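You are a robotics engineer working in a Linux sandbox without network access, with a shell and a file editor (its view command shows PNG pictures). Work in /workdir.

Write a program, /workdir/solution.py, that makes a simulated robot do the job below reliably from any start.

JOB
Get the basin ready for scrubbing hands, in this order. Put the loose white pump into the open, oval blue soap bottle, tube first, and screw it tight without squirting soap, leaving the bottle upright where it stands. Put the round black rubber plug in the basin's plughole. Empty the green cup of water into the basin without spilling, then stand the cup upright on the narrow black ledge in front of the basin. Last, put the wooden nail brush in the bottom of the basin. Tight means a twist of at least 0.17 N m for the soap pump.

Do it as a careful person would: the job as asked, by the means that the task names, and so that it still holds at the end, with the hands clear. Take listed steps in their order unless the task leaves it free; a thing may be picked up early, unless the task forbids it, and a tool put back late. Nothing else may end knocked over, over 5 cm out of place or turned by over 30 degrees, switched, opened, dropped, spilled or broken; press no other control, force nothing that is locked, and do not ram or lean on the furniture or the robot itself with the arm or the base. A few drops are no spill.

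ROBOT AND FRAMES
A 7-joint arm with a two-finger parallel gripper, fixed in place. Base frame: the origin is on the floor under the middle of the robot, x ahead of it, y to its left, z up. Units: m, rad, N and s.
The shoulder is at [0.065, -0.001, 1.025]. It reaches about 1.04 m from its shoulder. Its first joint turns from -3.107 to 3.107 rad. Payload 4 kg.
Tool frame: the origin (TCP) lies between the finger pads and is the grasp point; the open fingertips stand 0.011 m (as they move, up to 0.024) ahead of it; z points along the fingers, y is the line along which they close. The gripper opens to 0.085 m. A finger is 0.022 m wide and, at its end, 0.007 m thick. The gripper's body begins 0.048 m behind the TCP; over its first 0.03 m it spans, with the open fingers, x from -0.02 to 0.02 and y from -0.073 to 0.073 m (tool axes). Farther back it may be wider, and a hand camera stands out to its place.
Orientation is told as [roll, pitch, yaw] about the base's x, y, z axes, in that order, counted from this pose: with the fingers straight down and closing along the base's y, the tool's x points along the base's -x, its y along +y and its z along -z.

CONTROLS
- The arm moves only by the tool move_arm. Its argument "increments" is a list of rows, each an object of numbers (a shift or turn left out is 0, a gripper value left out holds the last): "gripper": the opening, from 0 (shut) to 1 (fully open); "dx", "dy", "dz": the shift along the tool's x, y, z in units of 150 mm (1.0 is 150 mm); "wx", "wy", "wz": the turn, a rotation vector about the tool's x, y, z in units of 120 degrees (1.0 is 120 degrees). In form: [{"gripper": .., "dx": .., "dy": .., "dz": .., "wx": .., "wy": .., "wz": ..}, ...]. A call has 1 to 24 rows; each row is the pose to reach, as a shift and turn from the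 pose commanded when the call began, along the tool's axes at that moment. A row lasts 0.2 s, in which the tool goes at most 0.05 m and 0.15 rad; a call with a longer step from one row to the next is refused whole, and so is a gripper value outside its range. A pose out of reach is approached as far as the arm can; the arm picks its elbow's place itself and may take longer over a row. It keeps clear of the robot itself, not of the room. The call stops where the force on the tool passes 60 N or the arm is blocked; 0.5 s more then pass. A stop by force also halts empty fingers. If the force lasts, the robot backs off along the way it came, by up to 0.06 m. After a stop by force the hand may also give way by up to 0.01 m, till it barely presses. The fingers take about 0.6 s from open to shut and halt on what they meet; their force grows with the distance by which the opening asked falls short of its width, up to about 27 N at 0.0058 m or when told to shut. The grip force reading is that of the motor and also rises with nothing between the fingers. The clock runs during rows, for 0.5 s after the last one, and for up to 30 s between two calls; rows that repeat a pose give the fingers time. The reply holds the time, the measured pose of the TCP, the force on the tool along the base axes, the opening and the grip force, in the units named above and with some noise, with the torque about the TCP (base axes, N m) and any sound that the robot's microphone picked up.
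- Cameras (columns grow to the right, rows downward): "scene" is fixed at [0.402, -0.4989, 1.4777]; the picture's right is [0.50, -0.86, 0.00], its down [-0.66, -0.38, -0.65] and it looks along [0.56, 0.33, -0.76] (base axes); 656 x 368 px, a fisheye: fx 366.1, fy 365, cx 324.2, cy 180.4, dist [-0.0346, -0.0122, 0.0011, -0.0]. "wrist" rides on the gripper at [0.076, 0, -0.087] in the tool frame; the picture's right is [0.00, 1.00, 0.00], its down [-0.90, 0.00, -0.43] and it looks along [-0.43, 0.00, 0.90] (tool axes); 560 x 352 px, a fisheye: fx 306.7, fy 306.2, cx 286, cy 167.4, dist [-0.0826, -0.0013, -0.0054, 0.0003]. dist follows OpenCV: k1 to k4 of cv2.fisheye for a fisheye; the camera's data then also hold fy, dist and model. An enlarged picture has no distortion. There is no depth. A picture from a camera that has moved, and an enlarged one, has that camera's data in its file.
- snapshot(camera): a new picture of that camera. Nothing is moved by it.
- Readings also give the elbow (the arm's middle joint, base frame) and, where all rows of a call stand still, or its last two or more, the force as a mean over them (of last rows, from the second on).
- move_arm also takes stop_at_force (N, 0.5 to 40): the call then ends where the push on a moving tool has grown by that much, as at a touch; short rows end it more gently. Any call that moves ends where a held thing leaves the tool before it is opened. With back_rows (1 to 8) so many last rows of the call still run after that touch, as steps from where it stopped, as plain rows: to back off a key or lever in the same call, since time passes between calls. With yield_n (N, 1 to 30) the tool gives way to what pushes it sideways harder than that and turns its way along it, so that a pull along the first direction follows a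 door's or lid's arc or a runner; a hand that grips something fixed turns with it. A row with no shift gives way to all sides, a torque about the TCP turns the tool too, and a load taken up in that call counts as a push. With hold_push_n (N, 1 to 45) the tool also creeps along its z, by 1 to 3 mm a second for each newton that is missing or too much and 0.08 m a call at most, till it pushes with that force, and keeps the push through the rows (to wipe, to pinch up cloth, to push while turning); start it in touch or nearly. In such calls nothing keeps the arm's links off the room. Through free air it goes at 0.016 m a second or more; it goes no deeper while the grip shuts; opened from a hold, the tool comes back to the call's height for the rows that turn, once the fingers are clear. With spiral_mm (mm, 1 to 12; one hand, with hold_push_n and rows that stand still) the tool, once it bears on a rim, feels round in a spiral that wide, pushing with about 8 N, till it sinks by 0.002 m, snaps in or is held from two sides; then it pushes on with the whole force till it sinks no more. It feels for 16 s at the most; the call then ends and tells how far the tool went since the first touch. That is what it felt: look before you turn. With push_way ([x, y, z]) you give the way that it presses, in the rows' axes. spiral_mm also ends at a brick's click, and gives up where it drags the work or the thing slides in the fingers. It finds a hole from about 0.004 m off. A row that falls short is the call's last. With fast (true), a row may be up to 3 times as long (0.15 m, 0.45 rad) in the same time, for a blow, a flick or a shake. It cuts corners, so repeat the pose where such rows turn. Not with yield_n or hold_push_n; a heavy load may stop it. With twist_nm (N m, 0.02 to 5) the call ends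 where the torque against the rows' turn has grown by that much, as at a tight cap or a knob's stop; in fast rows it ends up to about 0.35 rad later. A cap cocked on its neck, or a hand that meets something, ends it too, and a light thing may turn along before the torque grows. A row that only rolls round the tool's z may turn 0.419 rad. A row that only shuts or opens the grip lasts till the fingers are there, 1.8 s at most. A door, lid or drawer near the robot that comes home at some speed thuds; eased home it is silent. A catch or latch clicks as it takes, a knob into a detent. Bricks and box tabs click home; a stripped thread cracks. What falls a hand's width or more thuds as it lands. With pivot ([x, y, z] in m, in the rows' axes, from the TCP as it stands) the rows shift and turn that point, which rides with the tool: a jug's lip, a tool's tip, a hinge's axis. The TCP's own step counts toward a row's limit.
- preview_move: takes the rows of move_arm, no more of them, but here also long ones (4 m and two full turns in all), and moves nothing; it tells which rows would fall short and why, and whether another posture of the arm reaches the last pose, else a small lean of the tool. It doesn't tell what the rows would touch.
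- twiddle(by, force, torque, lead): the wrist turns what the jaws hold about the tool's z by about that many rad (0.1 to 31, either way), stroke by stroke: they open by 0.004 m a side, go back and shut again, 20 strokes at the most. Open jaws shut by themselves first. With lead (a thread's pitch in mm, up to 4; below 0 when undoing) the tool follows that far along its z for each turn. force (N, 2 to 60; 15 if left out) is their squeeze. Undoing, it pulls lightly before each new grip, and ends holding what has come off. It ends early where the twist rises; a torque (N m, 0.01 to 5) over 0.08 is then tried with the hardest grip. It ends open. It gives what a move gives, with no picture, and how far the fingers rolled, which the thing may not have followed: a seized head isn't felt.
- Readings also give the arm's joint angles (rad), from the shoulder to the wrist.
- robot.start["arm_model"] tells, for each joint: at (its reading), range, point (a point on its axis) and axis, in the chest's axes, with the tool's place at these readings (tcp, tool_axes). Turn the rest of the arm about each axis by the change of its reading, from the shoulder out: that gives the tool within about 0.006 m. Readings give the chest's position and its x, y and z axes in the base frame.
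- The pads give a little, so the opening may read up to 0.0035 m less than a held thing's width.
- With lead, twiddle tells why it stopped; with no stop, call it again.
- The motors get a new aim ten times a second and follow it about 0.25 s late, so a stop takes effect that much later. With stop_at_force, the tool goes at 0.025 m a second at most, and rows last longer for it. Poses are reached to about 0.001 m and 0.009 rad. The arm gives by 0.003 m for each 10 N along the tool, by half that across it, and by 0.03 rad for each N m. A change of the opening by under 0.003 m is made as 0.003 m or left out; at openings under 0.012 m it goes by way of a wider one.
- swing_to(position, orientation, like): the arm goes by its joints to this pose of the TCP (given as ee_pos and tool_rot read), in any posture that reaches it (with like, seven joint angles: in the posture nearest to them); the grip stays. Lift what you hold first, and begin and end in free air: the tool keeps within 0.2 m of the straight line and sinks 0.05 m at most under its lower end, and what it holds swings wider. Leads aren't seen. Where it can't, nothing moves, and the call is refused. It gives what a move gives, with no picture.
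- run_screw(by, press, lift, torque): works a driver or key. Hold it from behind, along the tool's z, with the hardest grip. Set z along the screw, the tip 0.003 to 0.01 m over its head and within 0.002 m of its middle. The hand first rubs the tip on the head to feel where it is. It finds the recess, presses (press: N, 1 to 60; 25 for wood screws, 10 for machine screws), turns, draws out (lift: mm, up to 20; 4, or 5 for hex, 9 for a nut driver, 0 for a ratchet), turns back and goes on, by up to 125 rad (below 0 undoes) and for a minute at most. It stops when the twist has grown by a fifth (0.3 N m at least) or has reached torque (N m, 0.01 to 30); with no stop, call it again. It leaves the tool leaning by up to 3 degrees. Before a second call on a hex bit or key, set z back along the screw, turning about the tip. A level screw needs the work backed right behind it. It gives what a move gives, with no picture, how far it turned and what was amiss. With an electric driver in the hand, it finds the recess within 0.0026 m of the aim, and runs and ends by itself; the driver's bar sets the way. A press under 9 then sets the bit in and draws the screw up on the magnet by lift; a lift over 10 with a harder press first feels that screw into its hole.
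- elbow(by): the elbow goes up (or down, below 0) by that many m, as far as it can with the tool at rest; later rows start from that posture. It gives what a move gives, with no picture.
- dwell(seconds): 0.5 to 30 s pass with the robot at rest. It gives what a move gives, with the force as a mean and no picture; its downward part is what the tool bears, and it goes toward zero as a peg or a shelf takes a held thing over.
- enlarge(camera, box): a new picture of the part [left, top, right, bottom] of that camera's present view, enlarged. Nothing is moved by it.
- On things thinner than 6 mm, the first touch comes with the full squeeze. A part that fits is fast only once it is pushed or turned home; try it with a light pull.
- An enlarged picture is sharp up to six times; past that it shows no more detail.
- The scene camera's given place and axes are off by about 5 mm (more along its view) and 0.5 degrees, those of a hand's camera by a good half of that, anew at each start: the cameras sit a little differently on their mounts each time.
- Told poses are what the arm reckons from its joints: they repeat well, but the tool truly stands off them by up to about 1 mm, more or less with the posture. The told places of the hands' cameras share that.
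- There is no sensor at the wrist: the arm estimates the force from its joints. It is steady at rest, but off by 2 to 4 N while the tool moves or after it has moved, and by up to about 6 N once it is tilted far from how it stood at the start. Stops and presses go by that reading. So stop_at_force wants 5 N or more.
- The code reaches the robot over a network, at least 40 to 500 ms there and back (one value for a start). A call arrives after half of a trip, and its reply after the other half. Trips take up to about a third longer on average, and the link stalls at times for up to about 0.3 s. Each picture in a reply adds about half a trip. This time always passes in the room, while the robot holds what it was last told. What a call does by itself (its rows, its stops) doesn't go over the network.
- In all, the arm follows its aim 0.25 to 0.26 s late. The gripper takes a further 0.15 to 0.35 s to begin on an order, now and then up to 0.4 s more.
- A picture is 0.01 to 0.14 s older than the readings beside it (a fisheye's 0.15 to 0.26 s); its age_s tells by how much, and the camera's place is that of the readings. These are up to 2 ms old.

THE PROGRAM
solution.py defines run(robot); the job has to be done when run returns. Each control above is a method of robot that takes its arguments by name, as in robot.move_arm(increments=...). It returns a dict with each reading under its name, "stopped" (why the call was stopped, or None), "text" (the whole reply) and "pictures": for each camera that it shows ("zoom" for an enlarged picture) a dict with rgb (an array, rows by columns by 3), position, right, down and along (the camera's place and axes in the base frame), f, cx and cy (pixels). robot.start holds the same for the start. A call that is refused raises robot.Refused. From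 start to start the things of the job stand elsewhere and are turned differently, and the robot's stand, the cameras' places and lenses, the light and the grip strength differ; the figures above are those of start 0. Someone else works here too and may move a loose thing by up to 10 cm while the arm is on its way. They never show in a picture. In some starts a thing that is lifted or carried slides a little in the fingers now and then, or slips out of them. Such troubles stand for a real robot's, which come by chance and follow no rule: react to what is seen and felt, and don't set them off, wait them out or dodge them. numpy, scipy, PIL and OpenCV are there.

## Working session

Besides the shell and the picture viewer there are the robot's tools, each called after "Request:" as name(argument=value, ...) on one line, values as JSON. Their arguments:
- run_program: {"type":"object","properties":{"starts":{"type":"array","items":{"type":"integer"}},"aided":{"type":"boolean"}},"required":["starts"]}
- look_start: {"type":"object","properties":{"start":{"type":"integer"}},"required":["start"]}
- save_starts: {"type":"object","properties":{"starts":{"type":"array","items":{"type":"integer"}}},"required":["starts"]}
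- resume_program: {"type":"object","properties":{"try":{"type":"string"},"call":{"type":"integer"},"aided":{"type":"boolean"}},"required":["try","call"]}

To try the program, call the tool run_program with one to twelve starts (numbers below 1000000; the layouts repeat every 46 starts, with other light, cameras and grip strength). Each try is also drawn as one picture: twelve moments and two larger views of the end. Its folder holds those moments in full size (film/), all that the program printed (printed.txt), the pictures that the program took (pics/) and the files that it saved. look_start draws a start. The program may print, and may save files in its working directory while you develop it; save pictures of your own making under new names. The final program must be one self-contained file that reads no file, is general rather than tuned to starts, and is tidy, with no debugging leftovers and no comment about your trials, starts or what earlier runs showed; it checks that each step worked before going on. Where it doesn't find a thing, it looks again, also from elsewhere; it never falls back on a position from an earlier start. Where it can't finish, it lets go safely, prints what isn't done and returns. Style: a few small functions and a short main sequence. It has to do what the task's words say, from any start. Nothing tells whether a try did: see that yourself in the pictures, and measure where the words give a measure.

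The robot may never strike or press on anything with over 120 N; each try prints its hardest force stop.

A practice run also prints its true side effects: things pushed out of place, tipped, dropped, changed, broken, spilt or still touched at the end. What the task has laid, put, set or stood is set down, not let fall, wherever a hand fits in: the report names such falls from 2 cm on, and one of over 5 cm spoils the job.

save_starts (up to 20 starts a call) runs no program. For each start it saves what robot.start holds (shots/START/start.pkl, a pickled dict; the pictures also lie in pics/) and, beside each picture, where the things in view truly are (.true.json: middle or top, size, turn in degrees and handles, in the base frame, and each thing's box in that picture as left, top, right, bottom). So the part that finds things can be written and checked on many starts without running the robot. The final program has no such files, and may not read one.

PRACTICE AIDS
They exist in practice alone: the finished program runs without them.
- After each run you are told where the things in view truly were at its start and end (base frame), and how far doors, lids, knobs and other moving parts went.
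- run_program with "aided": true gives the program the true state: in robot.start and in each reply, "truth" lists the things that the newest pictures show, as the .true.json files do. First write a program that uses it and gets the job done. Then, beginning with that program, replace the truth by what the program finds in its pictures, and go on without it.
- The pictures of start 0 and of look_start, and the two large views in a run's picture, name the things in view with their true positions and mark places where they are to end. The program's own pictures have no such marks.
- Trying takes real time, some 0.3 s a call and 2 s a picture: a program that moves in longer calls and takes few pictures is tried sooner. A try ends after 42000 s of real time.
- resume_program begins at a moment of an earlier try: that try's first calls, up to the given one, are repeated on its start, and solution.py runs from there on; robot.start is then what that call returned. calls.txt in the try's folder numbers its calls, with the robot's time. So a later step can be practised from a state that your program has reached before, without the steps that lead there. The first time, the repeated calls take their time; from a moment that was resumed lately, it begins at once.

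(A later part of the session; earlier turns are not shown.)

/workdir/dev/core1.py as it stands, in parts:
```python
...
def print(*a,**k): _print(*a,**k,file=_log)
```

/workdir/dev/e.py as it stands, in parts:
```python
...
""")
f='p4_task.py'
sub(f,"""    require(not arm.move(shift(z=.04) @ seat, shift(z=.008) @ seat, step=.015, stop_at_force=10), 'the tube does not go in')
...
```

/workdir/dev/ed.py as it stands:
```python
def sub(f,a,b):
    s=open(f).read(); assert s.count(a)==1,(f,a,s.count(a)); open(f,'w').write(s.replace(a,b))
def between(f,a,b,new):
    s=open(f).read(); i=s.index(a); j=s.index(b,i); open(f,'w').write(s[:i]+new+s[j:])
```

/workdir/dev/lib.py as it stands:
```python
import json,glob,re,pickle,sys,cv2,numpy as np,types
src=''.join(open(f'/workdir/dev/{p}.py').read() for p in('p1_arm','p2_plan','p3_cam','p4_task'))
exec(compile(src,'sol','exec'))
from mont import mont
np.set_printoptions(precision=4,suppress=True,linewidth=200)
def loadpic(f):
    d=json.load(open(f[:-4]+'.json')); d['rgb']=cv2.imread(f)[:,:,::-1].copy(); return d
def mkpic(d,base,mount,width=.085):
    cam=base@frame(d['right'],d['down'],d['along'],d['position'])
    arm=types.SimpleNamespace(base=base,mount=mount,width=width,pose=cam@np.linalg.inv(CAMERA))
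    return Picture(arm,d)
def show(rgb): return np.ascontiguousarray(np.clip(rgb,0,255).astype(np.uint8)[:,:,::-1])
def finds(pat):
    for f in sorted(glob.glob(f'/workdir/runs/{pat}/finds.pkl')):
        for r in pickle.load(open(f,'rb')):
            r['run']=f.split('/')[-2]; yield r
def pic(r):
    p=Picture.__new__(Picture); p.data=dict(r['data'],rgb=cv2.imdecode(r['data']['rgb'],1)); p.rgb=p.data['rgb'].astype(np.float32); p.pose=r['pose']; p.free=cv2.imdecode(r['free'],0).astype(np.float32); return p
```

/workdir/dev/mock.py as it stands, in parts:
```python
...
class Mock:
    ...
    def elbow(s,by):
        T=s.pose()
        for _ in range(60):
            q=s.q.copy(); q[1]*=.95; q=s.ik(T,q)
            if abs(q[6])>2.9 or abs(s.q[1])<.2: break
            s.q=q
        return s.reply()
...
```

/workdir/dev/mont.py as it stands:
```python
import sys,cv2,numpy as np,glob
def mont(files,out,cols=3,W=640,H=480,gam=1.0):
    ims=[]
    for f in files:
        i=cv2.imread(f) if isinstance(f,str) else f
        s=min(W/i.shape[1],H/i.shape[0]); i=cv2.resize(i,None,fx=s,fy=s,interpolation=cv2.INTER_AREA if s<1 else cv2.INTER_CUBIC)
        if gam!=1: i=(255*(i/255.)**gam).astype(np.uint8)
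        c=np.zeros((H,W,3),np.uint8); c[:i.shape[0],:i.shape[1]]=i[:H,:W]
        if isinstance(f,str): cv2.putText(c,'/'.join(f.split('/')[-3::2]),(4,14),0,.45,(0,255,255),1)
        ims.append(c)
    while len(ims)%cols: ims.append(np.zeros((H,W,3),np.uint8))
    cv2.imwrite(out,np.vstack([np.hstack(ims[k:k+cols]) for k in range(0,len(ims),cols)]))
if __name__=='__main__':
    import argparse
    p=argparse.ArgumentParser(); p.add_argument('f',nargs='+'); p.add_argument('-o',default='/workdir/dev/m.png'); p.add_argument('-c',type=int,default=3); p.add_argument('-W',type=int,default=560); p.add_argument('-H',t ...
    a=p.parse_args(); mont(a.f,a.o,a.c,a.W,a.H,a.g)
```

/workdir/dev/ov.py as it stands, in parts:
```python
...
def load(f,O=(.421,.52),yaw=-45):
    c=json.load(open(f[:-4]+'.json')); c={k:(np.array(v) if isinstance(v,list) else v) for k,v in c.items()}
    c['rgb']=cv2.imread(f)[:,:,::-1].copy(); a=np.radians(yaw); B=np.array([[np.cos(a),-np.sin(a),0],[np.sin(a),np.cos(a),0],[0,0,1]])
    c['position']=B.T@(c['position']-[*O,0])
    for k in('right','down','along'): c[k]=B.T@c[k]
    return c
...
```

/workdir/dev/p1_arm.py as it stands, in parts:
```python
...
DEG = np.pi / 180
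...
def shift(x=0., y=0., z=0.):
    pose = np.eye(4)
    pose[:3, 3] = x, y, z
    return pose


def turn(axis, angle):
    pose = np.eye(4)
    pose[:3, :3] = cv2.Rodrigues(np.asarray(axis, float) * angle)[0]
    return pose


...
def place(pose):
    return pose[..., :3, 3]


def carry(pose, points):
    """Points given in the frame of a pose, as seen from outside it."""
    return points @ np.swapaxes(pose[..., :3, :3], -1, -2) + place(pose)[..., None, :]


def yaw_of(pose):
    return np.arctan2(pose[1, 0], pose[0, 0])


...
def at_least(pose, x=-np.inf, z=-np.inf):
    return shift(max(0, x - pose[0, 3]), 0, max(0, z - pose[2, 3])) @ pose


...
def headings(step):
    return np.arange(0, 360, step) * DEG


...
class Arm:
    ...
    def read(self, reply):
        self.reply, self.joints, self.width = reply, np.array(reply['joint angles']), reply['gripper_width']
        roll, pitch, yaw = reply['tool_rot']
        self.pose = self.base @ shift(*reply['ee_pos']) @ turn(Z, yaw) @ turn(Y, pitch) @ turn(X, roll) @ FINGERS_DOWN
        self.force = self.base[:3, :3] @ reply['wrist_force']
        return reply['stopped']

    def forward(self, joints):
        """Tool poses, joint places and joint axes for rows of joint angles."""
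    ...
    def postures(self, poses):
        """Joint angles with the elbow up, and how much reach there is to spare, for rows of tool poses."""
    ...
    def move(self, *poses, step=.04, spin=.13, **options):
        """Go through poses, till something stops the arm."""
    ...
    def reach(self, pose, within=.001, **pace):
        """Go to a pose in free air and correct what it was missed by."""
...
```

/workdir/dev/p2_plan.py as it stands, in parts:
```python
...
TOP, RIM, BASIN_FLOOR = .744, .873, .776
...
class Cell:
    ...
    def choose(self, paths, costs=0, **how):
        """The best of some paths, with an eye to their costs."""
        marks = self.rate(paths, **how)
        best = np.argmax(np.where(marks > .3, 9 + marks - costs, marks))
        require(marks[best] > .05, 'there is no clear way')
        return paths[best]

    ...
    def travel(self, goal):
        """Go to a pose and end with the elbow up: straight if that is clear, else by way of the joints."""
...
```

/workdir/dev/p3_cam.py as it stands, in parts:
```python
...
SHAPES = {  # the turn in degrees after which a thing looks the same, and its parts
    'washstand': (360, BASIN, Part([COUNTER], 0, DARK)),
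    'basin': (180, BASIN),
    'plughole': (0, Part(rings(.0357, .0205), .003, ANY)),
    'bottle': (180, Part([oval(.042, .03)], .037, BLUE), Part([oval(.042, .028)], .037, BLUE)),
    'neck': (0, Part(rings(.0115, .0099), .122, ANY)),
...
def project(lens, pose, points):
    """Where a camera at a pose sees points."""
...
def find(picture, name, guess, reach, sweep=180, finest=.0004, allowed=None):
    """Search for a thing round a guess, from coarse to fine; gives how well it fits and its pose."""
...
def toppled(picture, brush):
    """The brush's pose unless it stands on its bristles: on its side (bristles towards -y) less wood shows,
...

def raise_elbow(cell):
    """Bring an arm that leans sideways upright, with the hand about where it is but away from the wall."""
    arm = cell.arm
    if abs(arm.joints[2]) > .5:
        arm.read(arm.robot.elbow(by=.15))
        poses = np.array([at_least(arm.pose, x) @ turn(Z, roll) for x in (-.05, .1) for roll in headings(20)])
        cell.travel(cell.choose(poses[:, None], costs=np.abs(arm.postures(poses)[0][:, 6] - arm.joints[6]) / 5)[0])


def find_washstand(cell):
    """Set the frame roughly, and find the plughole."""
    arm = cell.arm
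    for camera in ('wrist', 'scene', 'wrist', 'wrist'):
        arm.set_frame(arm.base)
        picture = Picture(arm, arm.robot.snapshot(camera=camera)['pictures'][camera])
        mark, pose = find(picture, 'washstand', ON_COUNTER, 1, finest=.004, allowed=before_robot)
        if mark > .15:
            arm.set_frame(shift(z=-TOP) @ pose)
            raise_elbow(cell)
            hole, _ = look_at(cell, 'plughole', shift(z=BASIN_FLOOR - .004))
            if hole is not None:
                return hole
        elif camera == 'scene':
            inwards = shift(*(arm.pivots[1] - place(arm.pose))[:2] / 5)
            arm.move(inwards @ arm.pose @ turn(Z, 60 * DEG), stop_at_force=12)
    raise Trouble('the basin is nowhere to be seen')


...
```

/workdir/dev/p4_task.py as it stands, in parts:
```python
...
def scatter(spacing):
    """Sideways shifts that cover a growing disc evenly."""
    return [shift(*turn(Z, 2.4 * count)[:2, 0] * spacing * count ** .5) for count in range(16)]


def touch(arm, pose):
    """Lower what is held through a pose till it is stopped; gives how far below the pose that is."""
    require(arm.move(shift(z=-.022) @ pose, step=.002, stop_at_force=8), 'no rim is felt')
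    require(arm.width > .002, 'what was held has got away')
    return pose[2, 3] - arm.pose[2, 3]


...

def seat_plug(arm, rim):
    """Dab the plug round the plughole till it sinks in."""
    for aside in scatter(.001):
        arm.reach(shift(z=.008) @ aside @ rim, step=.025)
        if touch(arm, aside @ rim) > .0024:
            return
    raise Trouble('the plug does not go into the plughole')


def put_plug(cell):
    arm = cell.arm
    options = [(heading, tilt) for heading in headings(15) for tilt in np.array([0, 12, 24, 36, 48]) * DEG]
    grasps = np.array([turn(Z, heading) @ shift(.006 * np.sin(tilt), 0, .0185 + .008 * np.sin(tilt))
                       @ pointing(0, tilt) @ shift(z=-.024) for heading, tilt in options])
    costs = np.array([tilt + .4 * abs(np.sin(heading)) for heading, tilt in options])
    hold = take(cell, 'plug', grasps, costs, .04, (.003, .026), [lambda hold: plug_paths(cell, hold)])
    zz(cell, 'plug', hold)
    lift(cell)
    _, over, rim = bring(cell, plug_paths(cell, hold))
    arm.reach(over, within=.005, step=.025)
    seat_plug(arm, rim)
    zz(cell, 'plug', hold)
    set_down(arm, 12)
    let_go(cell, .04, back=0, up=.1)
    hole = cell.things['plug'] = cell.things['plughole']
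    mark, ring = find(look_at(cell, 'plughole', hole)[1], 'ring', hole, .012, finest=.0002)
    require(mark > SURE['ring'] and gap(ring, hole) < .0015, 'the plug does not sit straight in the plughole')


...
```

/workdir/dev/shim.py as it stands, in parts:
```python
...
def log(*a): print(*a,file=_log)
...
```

```bash
cd /workdir/dev && python3 - <<'E'
from ed import *
between('p4_task.py','def seat_plug(arm, rim):','def put_plug(cell):','''def dab(arm, spot):
    arm.reach(shift(z=.008) @ spot, step=.025)
    return touch(arm, spot)


def seat_plug(arm, rim):
    """Dab the plug round the plughole till it sinks in, or else end where it went deepest."""
    spots, depths = [aside @ rim for aside in scatter(.001)], []
    for spot in spots:
        depths.append(dab(arm, spot))
        if depths[-1] > .0024:
            return
    log('  D', np.round(depths, 4) * 1000)
    dab(arm, spots[np.argmax(depths)])


''')
E
grep -n "def seat_plug" -B8 -A18 p4_task.py | head -60; cat ../runs/079_start1018/printed.txt ../runs/080_start1018/printed.txt; head -30 ../runs/080_start1018/log.txt | cut -c1-330; cat t52.py
```

```text
334-    return np.array([[shift(z=.15) @ end @ shift(z=-.02), shift(z=.08) @ end, shift(z=.004) @ end] for end in ends])
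335-
336-
337-def dab(arm, spot):
338-    arm.reach(shift(z=.008) @ spot, step=.025)
339-    return touch(arm, spot)
340-
341-
342:def seat_plug(arm, rim):
343-    """Dab the plug round the plughole till it sinks in, or else end where it went deepest."""
344-    spots, depths = [aside @ rim for aside in scatter(.001)], []
345-    for spot in spots:
346-        depths.append(dab(arm, spot))
347-        if depths[-1] > .0024:
348-            return
349-    log('  D', np.round(depths, 4) * 1000)
350-    dab(arm, spots[np.argmax(depths)])
351-
352-
353-def put_plug(cell):
354-    arm = cell.arm
355-    options = [(heading, tilt) for heading in headings(15) for tilt in np.array([0, 12, 24, 36, 48]) * DEG]
356-    grasps = np.array([turn(Z, heading) @ shift(.006 * np.sin(tilt), 0, .0185 + .008 * np.sin(tilt))
357-                       @ pointing(0, tilt) @ shift(z=-.024) for heading, tilt in options])
358-    costs = np.array([tilt + .4 * abs(np.sin(heading)) for heading, tilt in options])
359-    hold = take(cell, 'plug', grasps, costs, .04, (.003, .026), [lambda hold: plug_paths(cell, hold)])
360-    zz(cell, 'plug', hold)
get_bearings: the arm cannot get to its place
get_bearings: the arm cannot get to its place
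get_bearings: the arm cannot get to its place
get_bearings: the arm cannot get to its place
m set_frame<__init__<__init_ 0.0 [-0.0058  0.3765  1.123 ] q [ 1.7  0.2 -0.   1.4  0.   1.5  1.4] F [0. 0. 0.] w 0.0853 0.1 
===== get_bearings [0. 0. 0.]
m set_frame<find_washstand<g 0.0 [-0.0058  0.3765  1.123 ] q [ 1.7  0.2 -0.   1.4  0.   1.5  1.4] F [0. 0. 0.] w 0.0853 0.1 
  f find_washstand<get_bearing washstand 0.23 [0.4589 0.6235] -45 off 774.2 err [ 1.9 -2.5] 0  z 0.808 tilt 0 @None 3.0s
m set_frame<find_washstand<g 0.0 [-0.1539 -0.5032  1.123 ] q [ 1.7  0.2 -0.   1.4  0.   1.5  1.4] F [0. 0. 0.] w 0.0853 0.1 
m reach<travel<go_over<look_ 2.6 [-0.1448 -0.5036  1.1227] q [ 1.7  0.1 -0.   1.5  0.   1.5  1.4] F [-0.  0.  0.] w 0.0853 0.1 ["out of reach, approached as far as the arm can: row 1 (row 1: the arm would meet the robot's body; short by 0.026 m and 0.0 rad)"]
m reach<travel<go_over<look_ 3.4 [-0.1448 -0.5037  1.123 ] q [ 1.7  0.1 -0.   1.5  0.   1.5  1.4] F [-0. -0.  0.] w 0.0853 0.0 ["out of reach, approached as far as the arm can: row 1 (row 1: the arm would meet the robot's body; short by 0.033 m and 0.0 rad)"]
m reach<travel<go_over<look_ 4.2 [-0.1448 -0.5037  1.1229] q [ 1.7  0.1 -0.   1.5  0.   1.5  1.4] F [-0. -0.  0.] w 0.0853 0.1 ["out of reach, approached as far as the arm can: row 1 (row 1: the arm would meet the robot's body; short by 0.033 m and 0.0 rad)"]
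m reach<travel<go_over<look_ 5.0 [-0.1448 -0.5037  1.1229] q [ 1.7  0.1 -0.   1.5  0.   1.5  1.4] F [-0. -0.  0.] w 0.0853 0.1 ["out of reach, approached as far as the arm can: row 1 (row 1: the arm would meet the robot's body; short by 0.033 m and 0.0 rad)"]
m press<free_hand 6.1 [-0.1451 -0.5033  1.1216] q [ 1.7  0.1 -0.   1.5  0.   1.5  1.4] F [-0. -0.  0.] w 0.0853 0.2 
m grip<let_go<free_hand 6.9 [-0.1451 -0.5033  1.1217] q [ 1.7  0.1 -0.   1.5  0.   1.5  1.4] F [-0.  0.  0.] w 0.0853 0.1 
m let_go<free_hand 7.7 [-0.1451 -0.5033  1.1217] q [ 1.7  0.1 -0.   1.5  0.   1.5  1.4] F [-0. -0.  0.] w 0.0853 0.0 
m set_frame<find_washstand<g 7.7 [0.0004 0.3702 1.1217] q [ 1.7  0.1 -0.   1.5  0.   1.5  1.4] F [-0.  0.  0.] w 0.0853 0.0 
  f find_washstand<get_bearing washstand 0.24 [0.4589 0.6235] -45 off 774.2 err [ 1.9 -2.5] 0  z 0.808 tilt 0 @None 1.6s
m set_frame<find_washstand<g 7.7 [-0.1451 -0.5033  1.1217] q [ 1.7  0.1 -0.   1.5  0.   1.5  1.4] F [-0. -0.  0.] w 0.0853 0.0 
m reach<travel<go_over<look_ 10.3 [-0.1419 -0.5031  1.1215] q [ 1.7  0.1 -0.   1.5  0.   1.5  1.4] F [ 0. -0. -0.] w 0.0853 0.0 ["out of reach, approached as far as the arm can: row 1 (row 1: the arm would meet the robot's body; short by 0.03 m and 0.0 rad)"]
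m reach<travel<go_over<look_ 11.1 [-0.1419 -0.5032  1.1216] q [ 1.7  0.1 -0.   1.5  0.   1.5  1.4] F [ 0. -0. -0.] w 0.0853 0.2 ["out of reach, approached as far as the arm can: row 1 (row 1: the arm would meet the robot's body; short by 0.032 m and 0.0 rad)"]
m reach<travel<go_over<look_ 11.9 [-0.1419 -0.5032  1.1216] q [ 1.7  0.1 -0.   1.5  0.   1.5  1.4] F [ 0. -0. -0.] w 0.0853 0.1 ["out of reach, approached as far as the arm can: row 1 (row 1: the arm would meet the robot's body; short by 0.032 m and 0.0 rad)"]
m reach<travel<go_over<look_ 12.7 [-0.1419 -0.5032  1.1216] q [ 1.7  0.1 -0.   1.5  0.   1.5  1.4] F [ 0. -0. -0.] w 0.0853 0.0 ["out of reach, approached as far as the arm can: row 1 (row 1: the arm would meet the robot's body; short by 0.032 m and 0.0 rad)"]
m press<free_hand 13.8 [-0.1421 -0.5032  1.1205] q [ 1.7  0.1 -0.   1.5  0.   1.5  1.4] F [ 0. -0. -0.] w 0.0853 0.1 
m grip<let_go<free_hand 14.6 [-0.1421 -0.503   1.1196] q [ 1.7  0.1 -0.   1.5  0.   1.5  1.4] F [ 0. -0. -0.] w 0.0853 0.0 
m let_go<free_hand 15.4 [-0.1421 -0.503   1.1196] q [ 1.7  0.1 -0.   1.5  0.   1.5  1.4] F [ 0. -0. -0.] w 0.0853 0.0 
m set_frame<find_washstand<g 15.4 [0.0027 0.3683 1.1196] q [ 1.7  0.1 -0.   1.5  0.   1.5  1.4] F [-0. -0. -0.] w 0.0853 0.0 
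  f find_washstand<get_bearing washstand 0.24 [0.4589 0.6235] -45 off 774.2 err [ 1.9 -2.5] 0  z 0.808 tilt 0 @None 1.8s
m set_frame<find_washstand<g 15.4 [-0.1421 -0.503   1.1196] q [ 1.7  0.1 -0.   1.5  0.   1.5  1.4] F [ 0. -0. -0.] w 0.0853 0.0 
m reach<travel<go_over<look_ 18.0 [-0.1356 -0.5032  1.1196] q [ 1.7  0.1 -0.   1.5  0.   1.5  1.4] F [ 1. -1. -1.] w 0.0853 0.2 ["out of reach, approached as far as the arm can: row 1 (row 1: the arm would meet the robot's body; short by 0.026 m and 0.0 rad)"]
m reach<travel<go_over<look_ 22.5 [ 0.0203 -0.5031  1.1202] q [-0.   0.5 -2.1  1.7  0.5  1.7  1.1] F [-0. -1. -0.] w 0.0853 0.1 
m swing<travel<go_over<look_ 28.5 [ 0.022  -0.0221  0.8703] q [ 0.8  0.9 -0.   1.1 -0.4  0.8  0.9] F [-1. -0.  1.] w 0.0853 0.0 
m grip<go_over<look_at<find_ 29.2 [ 0.022  -0.0222  0.8708] q [ 0.8  0.9 -0.   1.1 -0.4  0.8  0.9] F [-1. -0.  1.] w 0.0853 0.1 
  f look_at<find_washstand<get plughole 1.15 [ 0.0026 -0.0093] 0 off 9.7 err [ 2.8 -4.1] 0  z 0.772 tilt None @None 0.1s
exec(open('mock.py').read().split("if __name__")[0])
import os
IGN.append("robot")
S={i:pickle.load(open(f'/workdir/shots/{i}/start.pkl','rb')) for i in sorted(map(int,os.listdir('/workdir/shots')))}
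pool=[np.array(s['joint angles']) for s in S.values()]
stands={}
for i in range(46):
    b=truth(i)['white basin']; stands.setdefault((round(b['centre'][0],2),round(b['centre'][1],2),b['yaw']),i)
part=int(sys.argv[1]); rng=np.random.default_rng(0); tot=bad=0
for key,n in list(stands.items())[part::2]:
    r=Mock(n); c=r.cell=Cell(r); arm=c.arm; b=truth(n)['white basin']; res=[]
    for q in pool:
        if key[2]==-45 and abs(q[2])<.15 and abs(q[0])<1.35 and rng.random()>.1: continue
        arm.set_frame(arm.base); arm.set_frame(shift(*b['centre'][:2])@shift(*rng.normal(0,.005,2))@turn(Z,(b['yaw']+rng.normal(0,2))*DEG))
        r.q=q.copy(); r.w=.085; arm.read(r.reply()); r.low=(1,''); NOTES.clear()
        az=wrap(np.arctan2(*place(r.pose())[1::-1])-np.arctan2(key[1],key[0]))/DEG
        if c.room(arm.pose[None],arm.joints[None],ignore=['robot'])<.01 or abs(az)>60: continue
        tot+=1; p0=place(arm.pose)
        try:
            raise_elbow(c)
            go_over(c,np.array([0,0,.772]),.21,None,.036)
            go_over(c,np.array([0,0,.772]),.21,0,.036)
            if r.low[0]<.009 or NOTES: res.append('%s %s room %.3f %s'%(p0.round(2),q.round(1),r.low[0],NOTES[:1]))
        except Trouble as e: res.append('%s %s %s'%(p0.round(2),q.round(1),e))
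    bad+=len(res)
    if res: print(n,key,len(res)); print('\n'.join('    '+x for x in res[:4]),flush=True)
print(bad,'of',tot)
```

```bash
cd /workdir/dev && python3 - <<'E'
import os,pickle,numpy as np,json,glob
np.set_printoptions(precision=2,suppress=True,linewidth=200)
S={i:pickle.load(open(f'/workdir/shots/{i}/start.pkl','rb')) for i in sorted(map(int,os.listdir('/workdir/shots')))}
rows=[]
for i,s in S.items():
    q=np.array(s['joint angles'])
    t=json.load(open(glob.glob(f'/workdir/shots/{i}/pics/*scene.true.json')[0])); t=t if isinstance(t,list) else t['things']
    b=[x for x in t if x['name']=='white basin'][0]
    rows.append((q[0],i,i%46,q,np.array(s['ee_pos']),np.array(b['centre'][:2]),b['yaw']))
rows.sort(key=lambda r:-r[0])
print(len(rows))
for r in rows[:22]: print(*r[1:])
print('...')
for r in rows[-8:]: print(*r[1:])
E
sed -n 1,200p mock.py
```

```text
109
312 36 [ 2.17 -0.3   1.36  1.39  0.31  1.8   2.4 ] [0.36 0.12 1.19] [0.42 0.52] -45.0
13 13 [ 2.13 -0.23  1.46  1.32  0.23  1.84  2.53] [0.36 0.11 1.21] [0.42 0.52] -45.0
7 7 [ 2.12 -0.29  1.37  1.42  0.28  1.77  2.44] [0.36 0.11 1.18] [0.67 0.07] -90.0
309 33 [ 2.12 -0.35  1.33  1.35  0.35  1.86  2.44] [0.37 0.09 1.21] [0.39 0.56] -45.0
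25 25 [ 2.11 -0.33  1.33  1.48  0.32  1.73  2.41] [0.36 0.11 1.17] [0.42 0.59] -45.0
321 45 [ 2.07 -0.39  1.28  1.36  0.39  1.87  2.45] [0.37 0.06 1.2 ] [0.49 0.52] -45.0
329 7 [ 2.05 -0.44  1.24  1.4   0.44  1.87  2.44] [0.37 0.05 1.19] [0.67 0.07] -90.0
349 27 [ 2.01 -0.48  1.21  1.44  0.47  1.85  2.43] [0.37 0.03 1.18] [0.49 0.59] -45.0
300 24 [ 2.01 -0.4   1.27  1.46  0.39  1.78  2.47] [0.37 0.06 1.17] [0.49 0.59] -45.0
322 0 [ 2.   -0.49  1.19  1.38  0.49  1.92  2.47] [0.38 0.02 1.2 ] [0.53 0.56] -45.0
44 44 [ 1.91 -0.39  1.28  1.33  0.4   1.9   2.63] [0.38 0.01 1.21] [0.53 0.63] -45.0
3 3 [ 1.9  -0.49  1.24  1.63  0.46  1.67  2.49] [0.38 0.02 1.12] [0.53 0.56] -45.0
232 2 [ 1.89 -0.63  1.15  1.63  0.58  1.76  2.43] [ 0.38 -0.02  1.12] [ 0.56 -0.46] -135.0
20 20 [ 1.89 -0.48  1.21  1.41  0.47  1.88  2.57] [ 0.38 -0.01  1.19] [ 0.52 -0.42] -135.0
38 38 [ 1.88 -0.47  1.25  1.63  0.45  1.66  2.52] [0.38 0.01 1.12] [0.46 0.56] -45.0
348 26 [ 1.72  0.15  0.04  1.35 -0.01  1.64  1.47] [0.02 0.38 1.15] [0.46 0.56] -45.0
21 21 [ 1.7   0.16  0.03  1.29 -0.01  1.69  1.47] [0.02 0.38 1.17] [0.46 0.56] -45.0
330 8 [1.68 0.15 0.   1.35 0.   1.64 1.46] [0.02 0.38 1.15] [0.42 0.59] -45.0
316 40 [ 1.64  0.14 -0.    1.45  0.    1.54  1.5 ] [0.03 0.37 1.12] [0.46 0.56] -45.0
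318 42 [ 1.63  0.14 -0.    1.45  0.    1.54  1.51] [0.04 0.37 1.12] [0.42 0.59] -45.0
32 32 [ 1.61  0.13  0.15  1.26 -0.02  1.75  1.68] [0.09 0.37 1.19] [0.49 0.52] -45.0
18 18 [ 1.59  0.12  0.22  1.29 -0.03  1.74  1.77] [0.12 0.36 1.18] [0.42 0.59] -45.0
...
1 1 [-0.35  0.25 -0.99  1.44  0.21  1.56  2.51] [0.4  0.15 1.12] [0.42 0.52] -45.0
354 32 [-0.52  0.41 -1.17  1.35  0.37  1.62  2.54] [0.45 0.1  1.12] [0.49 0.52] -45.0
304 28 [-0.59  0.43 -1.23  1.35  0.4   1.63  2.56] [0.45 0.07 1.12] [0.42 0.52] -45.0
359 37 [-0.73  0.36 -1.27  1.42  0.35  1.6   2.63] [0.43 0.06 1.12] [0.39 0.56] -45.0
338 16 [-0.74  0.42 -1.24  1.36  0.4   1.63  2.69] [0.46 0.02 1.12] [0.53 0.56] -45.0
2 2 [-0.97  0.06  0.02  1.55  0.    1.53 -2.15] [ 0.25 -0.28  1.12] [ 0.56 -0.46] -135.0
342 20 [-1.28  0.13  0.37  1.4  -0.05  1.62 -1.5 ] [ 0.06 -0.37  1.15] [ 0.52 -0.42] -135.0
357 35 [-2.02 -0.44 -1.27  1.44 -0.43  1.82 -2.47] [ 0.38 -0.01  1.17] [0.49 0.52] -45.0
# kinematic stand-in for the robot: plans the whole job with perfect sight
import pickle,sys,time,traceback
src=''.join(open('/workdir/dev/'+f).read() for f in('p1_arm.py','p2_plan.py','p3_cam.py','p4_task.py'))
exec(compile(src,'sol','exec'))
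np.set_printoptions(precision=3,suppress=True,linewidth=200)
from tab import truth
NAMES={'blue soap bottle':'bottle','rubber basin plug':'plug','plastic cup':'cup','nail brush':'brush'}
W={}; IGN=[]; NOTES=[]; V='-v' in sys.argv
def zz(*a): pass
zz_slide=log=zz
def where():
    f=sys._getframe(2); n=[]
    while f and f.f_code.co_name not in('attempt','<module>','job') and len(n)<7: n.append(f.f_code.co_name); f=f.f_back
    return '<'.join(x for x in n if x not in('send','move','<genexpr>','move_arm','swing_to'))
class Mock:
    class Refused(Exception): pass
    def __init__(s,layout):
        s.start=pickle.load(open(f'/workdir/shots/{layout}/start.pkl','rb')); s.k=Arm(s); s.q=s.k.joints.copy(); s.w=.085; s.t=0; s.low=(1,''); s.j3=0; s.calls=0
    def pose(s): return s.k.forward(s.q[None])[0][0]
    def reply(s,stopped=None):
        P=s.pose(); s.calls+=1
        if V: print('   ',where()[:40],place(s.cell.arm.base@P),s.q.round(1))
        return {'joint angles':s.q.tolist(),'gripper_width':s.w,'tool_rot':Rotation.from_matrix((P@FINGERS_DOWN)[:3,:3]).as_euler('xyz'),'ee_pos':place(P),'wrist_force':[0,0,20],'stopped':stopped}
    def ik(s,T,q):
        lo,hi=s.k.limits.T
        for _ in range(30):
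            P,pv,sh=(a[0] for a in s.k.forward(q[None]))
            e=np.r_[place(T)-place(P),Rotation.from_matrix(T[:3,:3]@P[:3,:3].T).as_rotvec()]
            if np.abs(e).max()<1e-5: break
            J=np.vstack([np.cross(sh,place(P)-pv).T,sh.T])
            for _ in range(3):
                d=J.T@np.linalg.solve(J@J.T+1e-4*np.eye(6),e); d*=min(1,.2/np.abs(d).max()); bad=(q+d<lo)|(q+d>hi)
                if not bad.any(): break
                J[:,bad]=0
            q=np.clip(q+d,lo,hi)
        return q
    def watch(s,qs):
        c=s.cell; qs=np.array(qs); P=c.arm.base@s.k.forward(qs)[0]; w=where()
        ign=['neck','spout']+IGN+[n for n in c.things if gap(c.things[n],P[-1])<.2 and ('take<' in w or 'let_go' in w or 'twist' in w)]
        near=any(x in w for x in('seat_','set_down','let_go')) or not any(x in w for x in('travel','free_hand'))
        r=c.room(P,qs,width=s.w,ignore=ign,load=c.load[:0] if near else None)
        if r.min()<s.low[0]: s.low=(r.min(),w)
        if np.abs(qs[-1,2])>abs(s.j3) and abs(qs[-1,1])>.15: s.j3=qs[-1,2]; s.j3w=w
    def move_arm(s,increments,**o):
        P0=s.pose(); qs=[]
        for r in increments:
            if 'gripper' in r:
                s.w=r['gripper']*OPEN; w=where()
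                if s.w==0: s.w=.021 if 'twist' in w else {'pump':.028,'plug':.004,'cup':.07,'brush':.039}[W['last']] if 'take<' in w and 'locate' not in w or 'free_hand' in w and len(s.cell.load) else 0
                return s.reply()
            T=P0@shift(*[r[k]*.15 for k in('dx','dy','dz')])@turn(np.array([r[k] for k in('wx','wy','wz')]),120*DEG)
            s.q=s.ik(T,s.q); qs.append(s.q)
        if gap(T,s.pose())>.003 or angle_between(T,s.pose())>.03: NOTES.append('SHORT %.3f %.2f %s'%(gap(T,s.pose()),angle_between(T,s.pose()),where()))
        s.watch(qs); s.t+=.2*len(increments)+1; return s.reply()
    def swing_to(s,position,orientation,like):
        r,p,y=orientation; T=shift(*position)@turn(Z,y)@turn(Y,p)@turn(X,r)@FINGERS_DOWN
        q=s.ik(T,np.array(like)); s.watch(np.linspace(s.q,q,20)); s.t+=1+1.5*np.abs(q-s.q).max(); s.q=q; return s.reply()
    def dwell(s,seconds): pass
    def elbow(s,by):
        T=s.pose()
        for _ in range(60):
            q=s.q.copy(); q[1]*=.95; q=s.ik(T,q)
            if abs(q[6])>2.9 or abs(s.q[1])<.2: break
            s.q=q
        return s.reply()
class Pic:
    def lay_out(s,*a): return np.ones((3,3,3))*[1,3,1],None
snap=lambda arm:Pic(); zoom=lambda *a:Pic(); slide=lambda *a:np.eye(4)
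def find(p,name,guess,reach,sweep=180,finest=0,allowed=None):
    if name in('ring','tube','plughole'): return 1,guess
    if name in('pump','plug','cup','brush') and 'look_at' in where(): W['last']=name
    P=W[name]; return (1,P) if allowed or gap(P,guess)<.04 else (0,guess)
toppled=lambda p,b: b if W['top'] else None
def touch(arm,rim): arm.move(shift(z=-.006)@rim); return .006
neck_covered=lambda cell:True
def set_down(arm,force=9):
    if W['last']!='plug': arm.move(shift(z=-.016)@arm.pose)
_let_go=let_go
def let_go(cell,*a,**k):
    if len(cell.load):
        P=cell.arm.pose@W['hold']; W[W['last']]=shift(*P[:3,3])@turn(Z,yaw_of(P))
        if W['last']=='brush': W['top']=max(0,W['top']-1); W['brush'][2,3]=cell.things['brush'][2,3]
        if W['last']=='pump': W['spout']=W['neck']@turn(Z,yaw_of(cell.arm.pose)+np.pi/2); W['turns']=0
    _let_go(cell,*a,**k)
_draw=draw_out
def draw_out(cell,name):
    _draw(cell,name); W[name]=cell.things[name]; NOTES.append('drawn')
_take=take
def take(*a): W['hold']=_take(*a); return W['hold']
_twist=twist_head
def twist_head(cell,angle,force):
    _twist(cell,angle,force); W['spout']=W['spout']@turn(Z,-angle)
    free=min(angle,max(0,540*DEG-W['turns'])) if force else 0; W['turns']+=free; W['bottle']=W['bottle']@turn(Z,free-angle)
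def job(layout,seed,steps):
    rng=np.random.default_rng([layout,seed]); r=Mock(layout); c=r.cell=Cell(r); T=truth(layout); b=T['white basin']
    c.arm.set_frame(shift(*b['centre'][:2])@turn(Z,b['yaw']*DEG)); W.clear(); NOTES.clear(); home={}
    for k,n in NAMES.items():
        W[n]=c.arm.base@shift(*T[k]['centre'][:2],TOP)@turn(Z,T[k]['yaw']*DEG) if k in T else shift(*{'brush':(-.17,-.22),'cup':(.42,-.3),'plug':(.2,-.25),'bottle':(0,0)}[n],TOP)
    W['bottle']=W['neck']=shift(.013,-.25,TOP)@turn(Z,-6*DEG); W['pump']=shift(.056,-.227,TOP)@turn(Z,161*DEG)@shift(-.0125); c.things['plughole']=shift(.003,-.006,.772)
    for n in ('plug','cup','brush') if seed else ():
        for _ in range(200):
            P=shift(*(turn(Z,rng.uniform(0,7))[:2,0]*rng.uniform(.03,.1)))@W[n]@turn(Z,rng.uniform(-.5,.5))
            pts=carry(P,np.c_[oval(*BULK[n][:2],4 if n=='brush' else 2),np.full(96,BULK[n][3])]); c.things.update({k:W[k] for k in('bottle','pump','plug','cup','brush') if k!=n})
            if c.clearance(pts,[n]).min()>.01 and ((pts[:,1]>np.where(pts[:,0]>.265,-.557,-.305))&(pts[:,1]<np.where(pts[:,0]>.25,-.07,-.11))).all(): W[n]=P; break
    c.things={'plughole':c.things['plughole']}; home={n:place(W[n])[:2].round(2).tolist()+[int(yaw_of(W[n])/DEG)] for n in('plug','cup','brush')}
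    r.q=c.arm.postures((shift(0,-.124,1.11)@pointing(np.pi/2,.6))[None])[0][0]; c.arm.read(r.reply()); out=[]
    W['spout']=W['neck']; W['turns']=0; W['top']=2*(seed>=100)
    if seed>=100: W['brush']=W['brush']@turn(Z,np.pi*(seed%2))
    if 3 not in steps: c.things['plug']=c.things['plughole']
    if 4 not in steps and 3 not in steps: c.things['cup']=shift(.19,-.245,TOP)
    if 1 not in steps: c.things['bottle']=c.things['spout']=W['spout']=W['neck']; W['turns']=0
    for i in steps:
        step,loose,_=STEPS[i]; r.low=(1,''); r.j3=0
        try:
            if loose: survey(c,loose)
            step(c)
        except Trouble as e:
            n={3:'plug',4:'cup',5:'brush'}.get(i)
            out.append('%s FAIL %s [%s] %s'%(step.__name__,e,'<'.join(f.name for f in traceback.extract_tb(e.__traceback__)[-2:0:-1]),home.get(n,''))); c.load=c.load[:0]
            r.q=c.arm.postures((shift(0,-.124,1.11)@pointing(np.pi/2,.6))[None])[0][0]; c.arm.read(r.reply())
        if r.low[0]<-.002: out.append('%s ROOM %.3f %s'%(step.__name__,*r.low))
        if r.j3>.8 or r.j3<-1.6: out.append('J3 %.1f %s'%(r.j3,r.j3w))
    return out+NOTES[:2],r.t
if __name__=='__main__':
    a=[x for x in sys.argv[1:] if x!='-v']; steps=list(map(int,a[0])); bad=n=0; ts=[]
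    for seed in eval(a[2]):
        for layout in eval(a[1]):
            out,t=job(layout,seed,steps); n+=1; bad+=bool(out); ts.append(t)
            if out: print(layout,seed,' | '.join(out),flush=True)
    print(bad,'of',n,'time %.0f'%np.mean(ts))
```

```bash
cd /workdir/runs && grep -c "robot's body" 07[0-9]*/log.txt 08*/log.txt | grep -v ':0' ; grep -h "out of reach\|!! refused" 07[4-9]*/log.txt 08*/log.txt | grep -v "0.1[345][0-9]* -0.50" | cut -c1-260 | head -30; cat 079*/printed.txt | sort | uniq -c
```

```text
080_start1018/log.txt:9
!! refused swing_to it found no way there; nothing moved {'position': array([0.479, 0.523, 0.969]), 'orientation': array([-0.839, -0.177, -2.598]), 'like': array([ 0.542,  1.023,  0.001,  0.776, -0.84 ,  1.538,  0.04 ])}
!! refused swing_to it found no way there; nothing moved {'position': array([0.439, 0.584, 0.95 ]), 'orientation': array([-0.027,  0.448, -0.947]), 'like': array([ 0.792,  1.003, -0.031,  0.64 , -0.422,  1.452,  1.433])}
!! refused swing_to it found no way there; nothing moved {'position': array([0.371, 0.294, 1.04 ]), 'orientation': array([ 0.009,  0.955, -0.782]), 'like': array([ 0.226,  0.578,  0.001,  1.521, -0.772,  1.649,  2.318])}
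m raise_elbow<find_washstand 3.6 [ 0.359  -0.3205  1.1229] q [-0.1  0.3 -0.6  1.4  0.1  1.6  2.7] F [ 1.  0. -1.] w 0.0851 0.0 ['out of reach, approached as far as the arm can: row 1']
!! refused swing_to it found no way there; nothing moved {'position': array([0.398, 0.267, 1.04 ]), 'orientation': array([-0.007,  0.958, -1.036]), 'like': array([ 0.108,  0.519,  0.004,  1.632, -0.836,  1.547,  2.278])}
m raise_elbow<find_washstand 3.5 [ 0.332  -0.3326  1.1231] q [-0.6  0.2 -1.   1.5  0.2  1.6  2.8] F [ 1. -0. -1.] w 0.0852 0.2 ['out of reach, approached as far as the arm can: row 1']
!! refused swing_to it found no way there; nothing moved {'position': array([0.395, 0.202, 1.04 ]), 'orientation': array([ 0.005,  0.959, -0.783]), 'like': array([ 0.039,  0.605, -0.001,  1.475, -0.664,  1.775,  2.428])}
!! refused swing_to it found no way there; nothing moved {'position': array([0.463, 0.198, 1.04 ]), 'orientation': array([-0.   ,  0.958, -1.306]), 'like': array([-0.097,  0.518,  0.007,  1.634, -0.874,  1.502,  2.245])}
!! refused swing_to it found no way there; nothing moved {'position': array([0.259, 0.322, 1.04 ]), 'orientation': array([-0.001, -1.226,  2.006]), 'like': array([ 0.176,  0.397,  0.002,  2.195, -1.173,  1.408, -0.536])}
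!! refused swing_to it found no way there; nothing moved {'position': array([0.397, 0.201, 1.04 ]), 'orientation': array([-0.   ,  0.958, -0.787]), 'like': array([ 0.037,  0.61 , -0.002,  1.464, -0.661,  1.78 ,  2.423])}
!! refused swing_to it found no way there; nothing moved {'position': array([ 0.507, -0.434,  1.04 ]), 'orientation': array([ 0.376, -0.001, -3.058]), 'like': array([-0.644,  0.585, -0.018,  1.138,  0.316,  1.184,  0.628])}
m raise_elbow<find_washstand 3.2 [ 0.1888 -0.4341  1.1979] q [ 2.1 -0.2  1.5  1.4  0.2  1.8  2.6] F [ 1. -0. -1.] w 0.0853 0.0 ['out of reach, approached as far as the arm can: row 1']
!! refused swing_to it found no way there; nothing moved {'position': array([0.359, 0.359, 1.009]), 'orientation': array([ 0.001, -0.873, -0.083]), 'like': array([1.414, 0.364, 0.015, 1.938, 1.05 , 1.067, 1.008])}
!! refused swing_to it found no way there; nothing moved {'position': array([0.459, 0.199, 1.04 ]), 'orientation': array([-0.   ,  0.962, -1.305]), 'like': array([-0.096,  0.513,  0.007,  1.646, -0.878,  1.5  ,  2.251])}
!! refused swing_to it found no way there; nothing moved {'position': array([0.258, 0.323, 1.04 ]), 'orientation': array([ 0.005, -1.044,  2.003]), 'like': array([ 0.255,  0.269,  0.005,  2.146, -1.08 ,  1.3  , -0.746])}
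!! refused swing_to it found no way there; nothing moved {'position': array([0.393, 0.2  , 1.04 ]), 'orientation': array([ 0.005,  0.958, -0.787]), 'like': array([ 0.035,  0.598, -0.001,  1.488, -0.662,  1.77 ,  2.431])}
!! refused swing_to it found no way there; nothing moved {'position': array([0.295, 0.288, 1.04 ]), 'orientation': array([ 0.008, -1.047,  2.005]), 'like': array([ 0.133,  0.33 ,  0.007,  2.053, -0.992,  1.394, -0.73 ])}
      1 Not done: plug the basin; empty the cup and stand it on the ledge; put the brush in the basin
      1 Not done: put the brush in the basin
      2 get_bearings: the arm cannot get to its place
      4 put_brush: the brush cannot be gripped
      4 put_plug: the plug does not go into the plughole
      1 put_plug: the plug does not sit straight in the plughole
      1 put_plug: what was gripped is not lifted
```

```bash
cd /workdir/dev && python3 - <<'E'
from ed import *
between('p3_cam.py','def raise_elbow(cell):','def find_washstand(cell):','''def straighten_up(cell):
    """Bring an arm that leans sideways upright and away from the wall, and one beside the robot's head forward."""
    arm = cell.arm
    if abs(arm.joints[2]) > .5:
        arm.read(arm.robot.elbow(by=.15))
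        poses = np.array([at_least(arm.pose, x) @ turn(Z, roll) for x in (-.05, .1) for roll in headings(20)])
        cell.travel(cell.choose(poses[:, None], costs=np.abs(arm.postures(poses)[0][:, 6] - arm.joints[6]) / 5)[0])
    elif arm.joints[0] > 1.5:
        arm.move(shift(*arm.base[:3, 0] * .12) @ arm.pose)


''')
sub('p3_cam.py','            raise_elbow(cell)','            straighten_up(cell)')
E
sed -i 's/raise_elbow/straighten_up/' t52.py; ls ../runs/079_start1029/pics | grep png | tail -62 | tr '\n' ' '; awk 'NR>255 && NR<330' ../runs/079_start1029/calls.txt | tr '\n' ';' | sed 's/ s / /g; s/move_arm/m/g'
```

```text
213_wrist.png 218_zoom.png 221_wrist.png 223_wrist.png 225_wrist.png 242_zoom.png 246_wrist.png 249_zoom.png 253_wrist.png 255_wrist.png 257_wrist.png 281_zoom.png 284_wrist.png 287_zoom.png 289_zoom.png 292_wrist.png 295_wrist.png 300_zoom.png 304_wrist.png 307_zoom.png 324_zoom.png 329_wrist.png 332_zoom.png 348_zoom.png 353_wrist.png 358_zoom.png 376_wrist.png 380_zoom.png 383_zoom.png 399_zoom.png 403_wrist.png 406_zoom.png 422_zoom.png 427_wrist.png 431_zoom.png 447_zoom.png 451_wrist.png 454_zoom.png 472_wrist.png 476_zoom.png 479_zoom.png 495_zoom.png 500_wrist.png 504_zoom.png 520_zoom.png 524_wrist.png 527_zoom.png 543_zoom.png 548_wrist.png 552_zoom.png 569_wrist.png 572_zoom.png 575_zoom.png 591_zoom.png 596_wrist.png 600_zoom.png 616_zoom.png 621_wrist.png 625_zoom.png 641_zoom.png 646_wrist.png 650_zoom.png 256 467.1 m;257 468.5 m;258 468.7 enlarge;259 470.9 m;260 473.9 swing_to;261 475.6 m;262 475.7 snapshot;263 479.8 swing_to;264 481.5 m;265 481.7 enlarge;266 484.2 m;267 486.7 m;268 492.4 swing_to;269 494.8 m;270 500.2 m;271 503.3 m;272 505.9 m;273 507.8 m;274 508.6 m;275 510.3 m;276 513.6 m;277 516.6 swing_to;278 519.0 m;279 520.6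 m;280 520.8 enlarge;281 524.0 m;282 525.8 swing_to;283 526.7 m;284 528.5 m;285 528.7 snapshot;286 532.9 swing_to;287 534.4 m;288 534.5 enlarge;289 537.0 m;290 538.9 m;291 543.9 swing_to;292 546.2 m;293 551.6 m;294 554.7 m;295 557.3 m;296 559.2 m;297 560.0 m;298 561.8 m;299 564.3 m;300 566.5 swing_to;301 568.1 m;302 569.8 m;303 569.9 enlarge;304 573.1 m;305 574.9 swing_to;306 575.8 m;307 577.6 m;308 577.8 snapshot;309 581.7 m;310 584.1 swing_to;311 585.8 m;312 585.9 enlarge;313 588.6 m;314 590.5 m;315 595.4 swing_to;316 597.7 m;317 603.1 m;318 606.2 m;319 608.9 m;320 610.7 m;321 611.6 m;322 613.3 m;323 614.5 m;324 616.0 m;325 617.9 m;326 619.8 m;327 623.0 swing_to;328 624.4 m;329 624.6 snapshot;
```

View /workdir/runs/079_start1029/film.png

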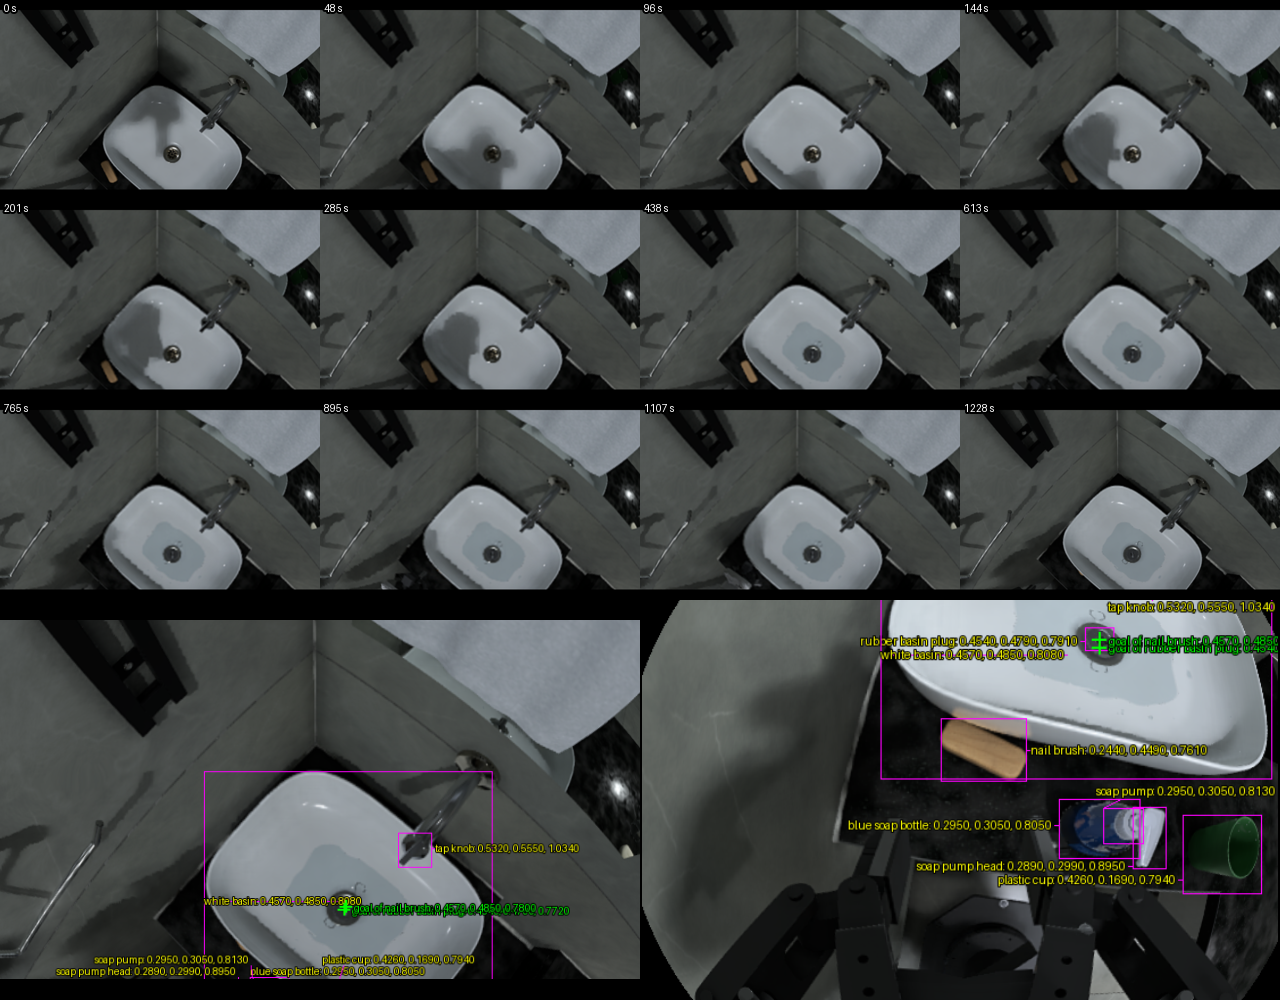

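```bash
cd /workdir/dev && python3 - <<'E'
from lib import *
base=np.linalg.inv(shift(.457,.485)@turn(Z,-45*DEG)); ims=[]
T=base@shift(.244,.449,TOP); print(place(T))
for n in (242,249,281,287,289,300,307,324):
    d=loadpic(f'/workdir/runs/079_start1029/pics/{n}_zoom.png'); p=mkpic(d,base,np.eye(4))
    m,P=find(p,'brush',shift(*place(T)),.03,finest=.0002); t=toppled(p,P)
    print(n,place(p.pose),'%.2f'%m,place(P),'%.0f'%(yaw_of(P)/DEG),None if t is None else place(t))
    im=show(p.rgb)
    for Q,c in((P,(0,255,0)),):
        px=project(d,p.pose,carry(Q,np.c_[SHAPES['brush'][1].outlines[0],np.full(96,.03)])); cv2.polylines(im,[px.astype(np.int32)],True,c,1)
    ims.append(cv2.resize(im,(320,320)))
cv2.imwrite('o.png',np.vstack([np.hstack(ims[:4]),np.hstack(ims[4:])]))
E
awk 'NR>190 && NR<=256' ../runs/079_start1029/calls.txt | tr '\n' ';' | sed 's/ s / /g; s/move_arm/m/g'
```

```text
[-0.1252 -0.1761  0.744 ]
242 [ 0.003  -0.0049  0.9824] 0.00 [-0.1609 -0.1998  0.744 ] -104 None
249 [ 0.3276 -0.2791  1.0545] 0.00 [-0.1609 -0.1998  0.744 ] -104 None
281 [ 0.2016 -0.243   1.055 ] 0.00 [-0.1609 -0.1998  0.744 ] -104 [-0.1609 -0.1998  0.744 ]
287 [-0.1351 -0.2256  0.9891] 0.16 [-0.1502 -0.1932  0.744 ] 60 None
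289 [-0.1351 -0.2256  0.9891] 0.16 [-0.1494 -0.1928  0.744 ] 60 None
300 [-0.1343 -0.2302  0.9884] 0.56 [-0.1591 -0.1694  0.744 ] -22 None
307 [-0.148  -0.1705  1.049 ] 0.47 [-0.1588 -0.1667  0.744 ] -22 [-0.1588 -0.1667  0.744 ]
324 [-0.1636 -0.2162  0.9888] 0.58 [-0.1486 -0.1643  0.744 ] -16 None
191 348.4 m;192 350.8 m;193 353.7 m;194 355.9 m;195 357.2 m;196 358.1 m;197 358.9 m;198 361.4 m;199 363.8 m;200 365.3 m;201 366.6 m;202 368.4 m;203 369.5 m;204 371.1 m;205 371.3 enlarge;206 374.1 m;207 375.8 m;208 375.9 snapshot;209 380.6 swing_to;210 382.3 m;211 382.4 enlarge;212 385.1 m;213 386.7 swing_to;214 387.6 m;215 387.7 snapshot;216 390.9 m;217 391.1 snapshot;218 393.0 m;219 393.2 snapshot;220 395.1 m;221 397.1 m;222 399.5 m;223 402.7 m;224 405.6 m;225 407.6 m;226 411.9 m;227 416.1 m;228 420.4 m;229 423.1 dwell;230 427.5 m;231 429.9 m;232 431.3 swing_to;233 433.1 m;234 435.6 m;235 437.1 m;236 438.3 m;237 440.0 m;238 441.7 m;239 442.6 m;240 442.7 enlarge;241 446.4 m;242 448.0 m;243 448.2 snapshot;244 453.5 swing_to;245 455.1 m;246 455.3 enlarge;247 456.8 m;248 456.9 enlarge;249 458.8 m;250 460.1 m;251 460.2 snapshot;252 463.4 m;253 463.5 snapshot;254 464.5 m;255 465.9 m;256 467.1 m;
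```

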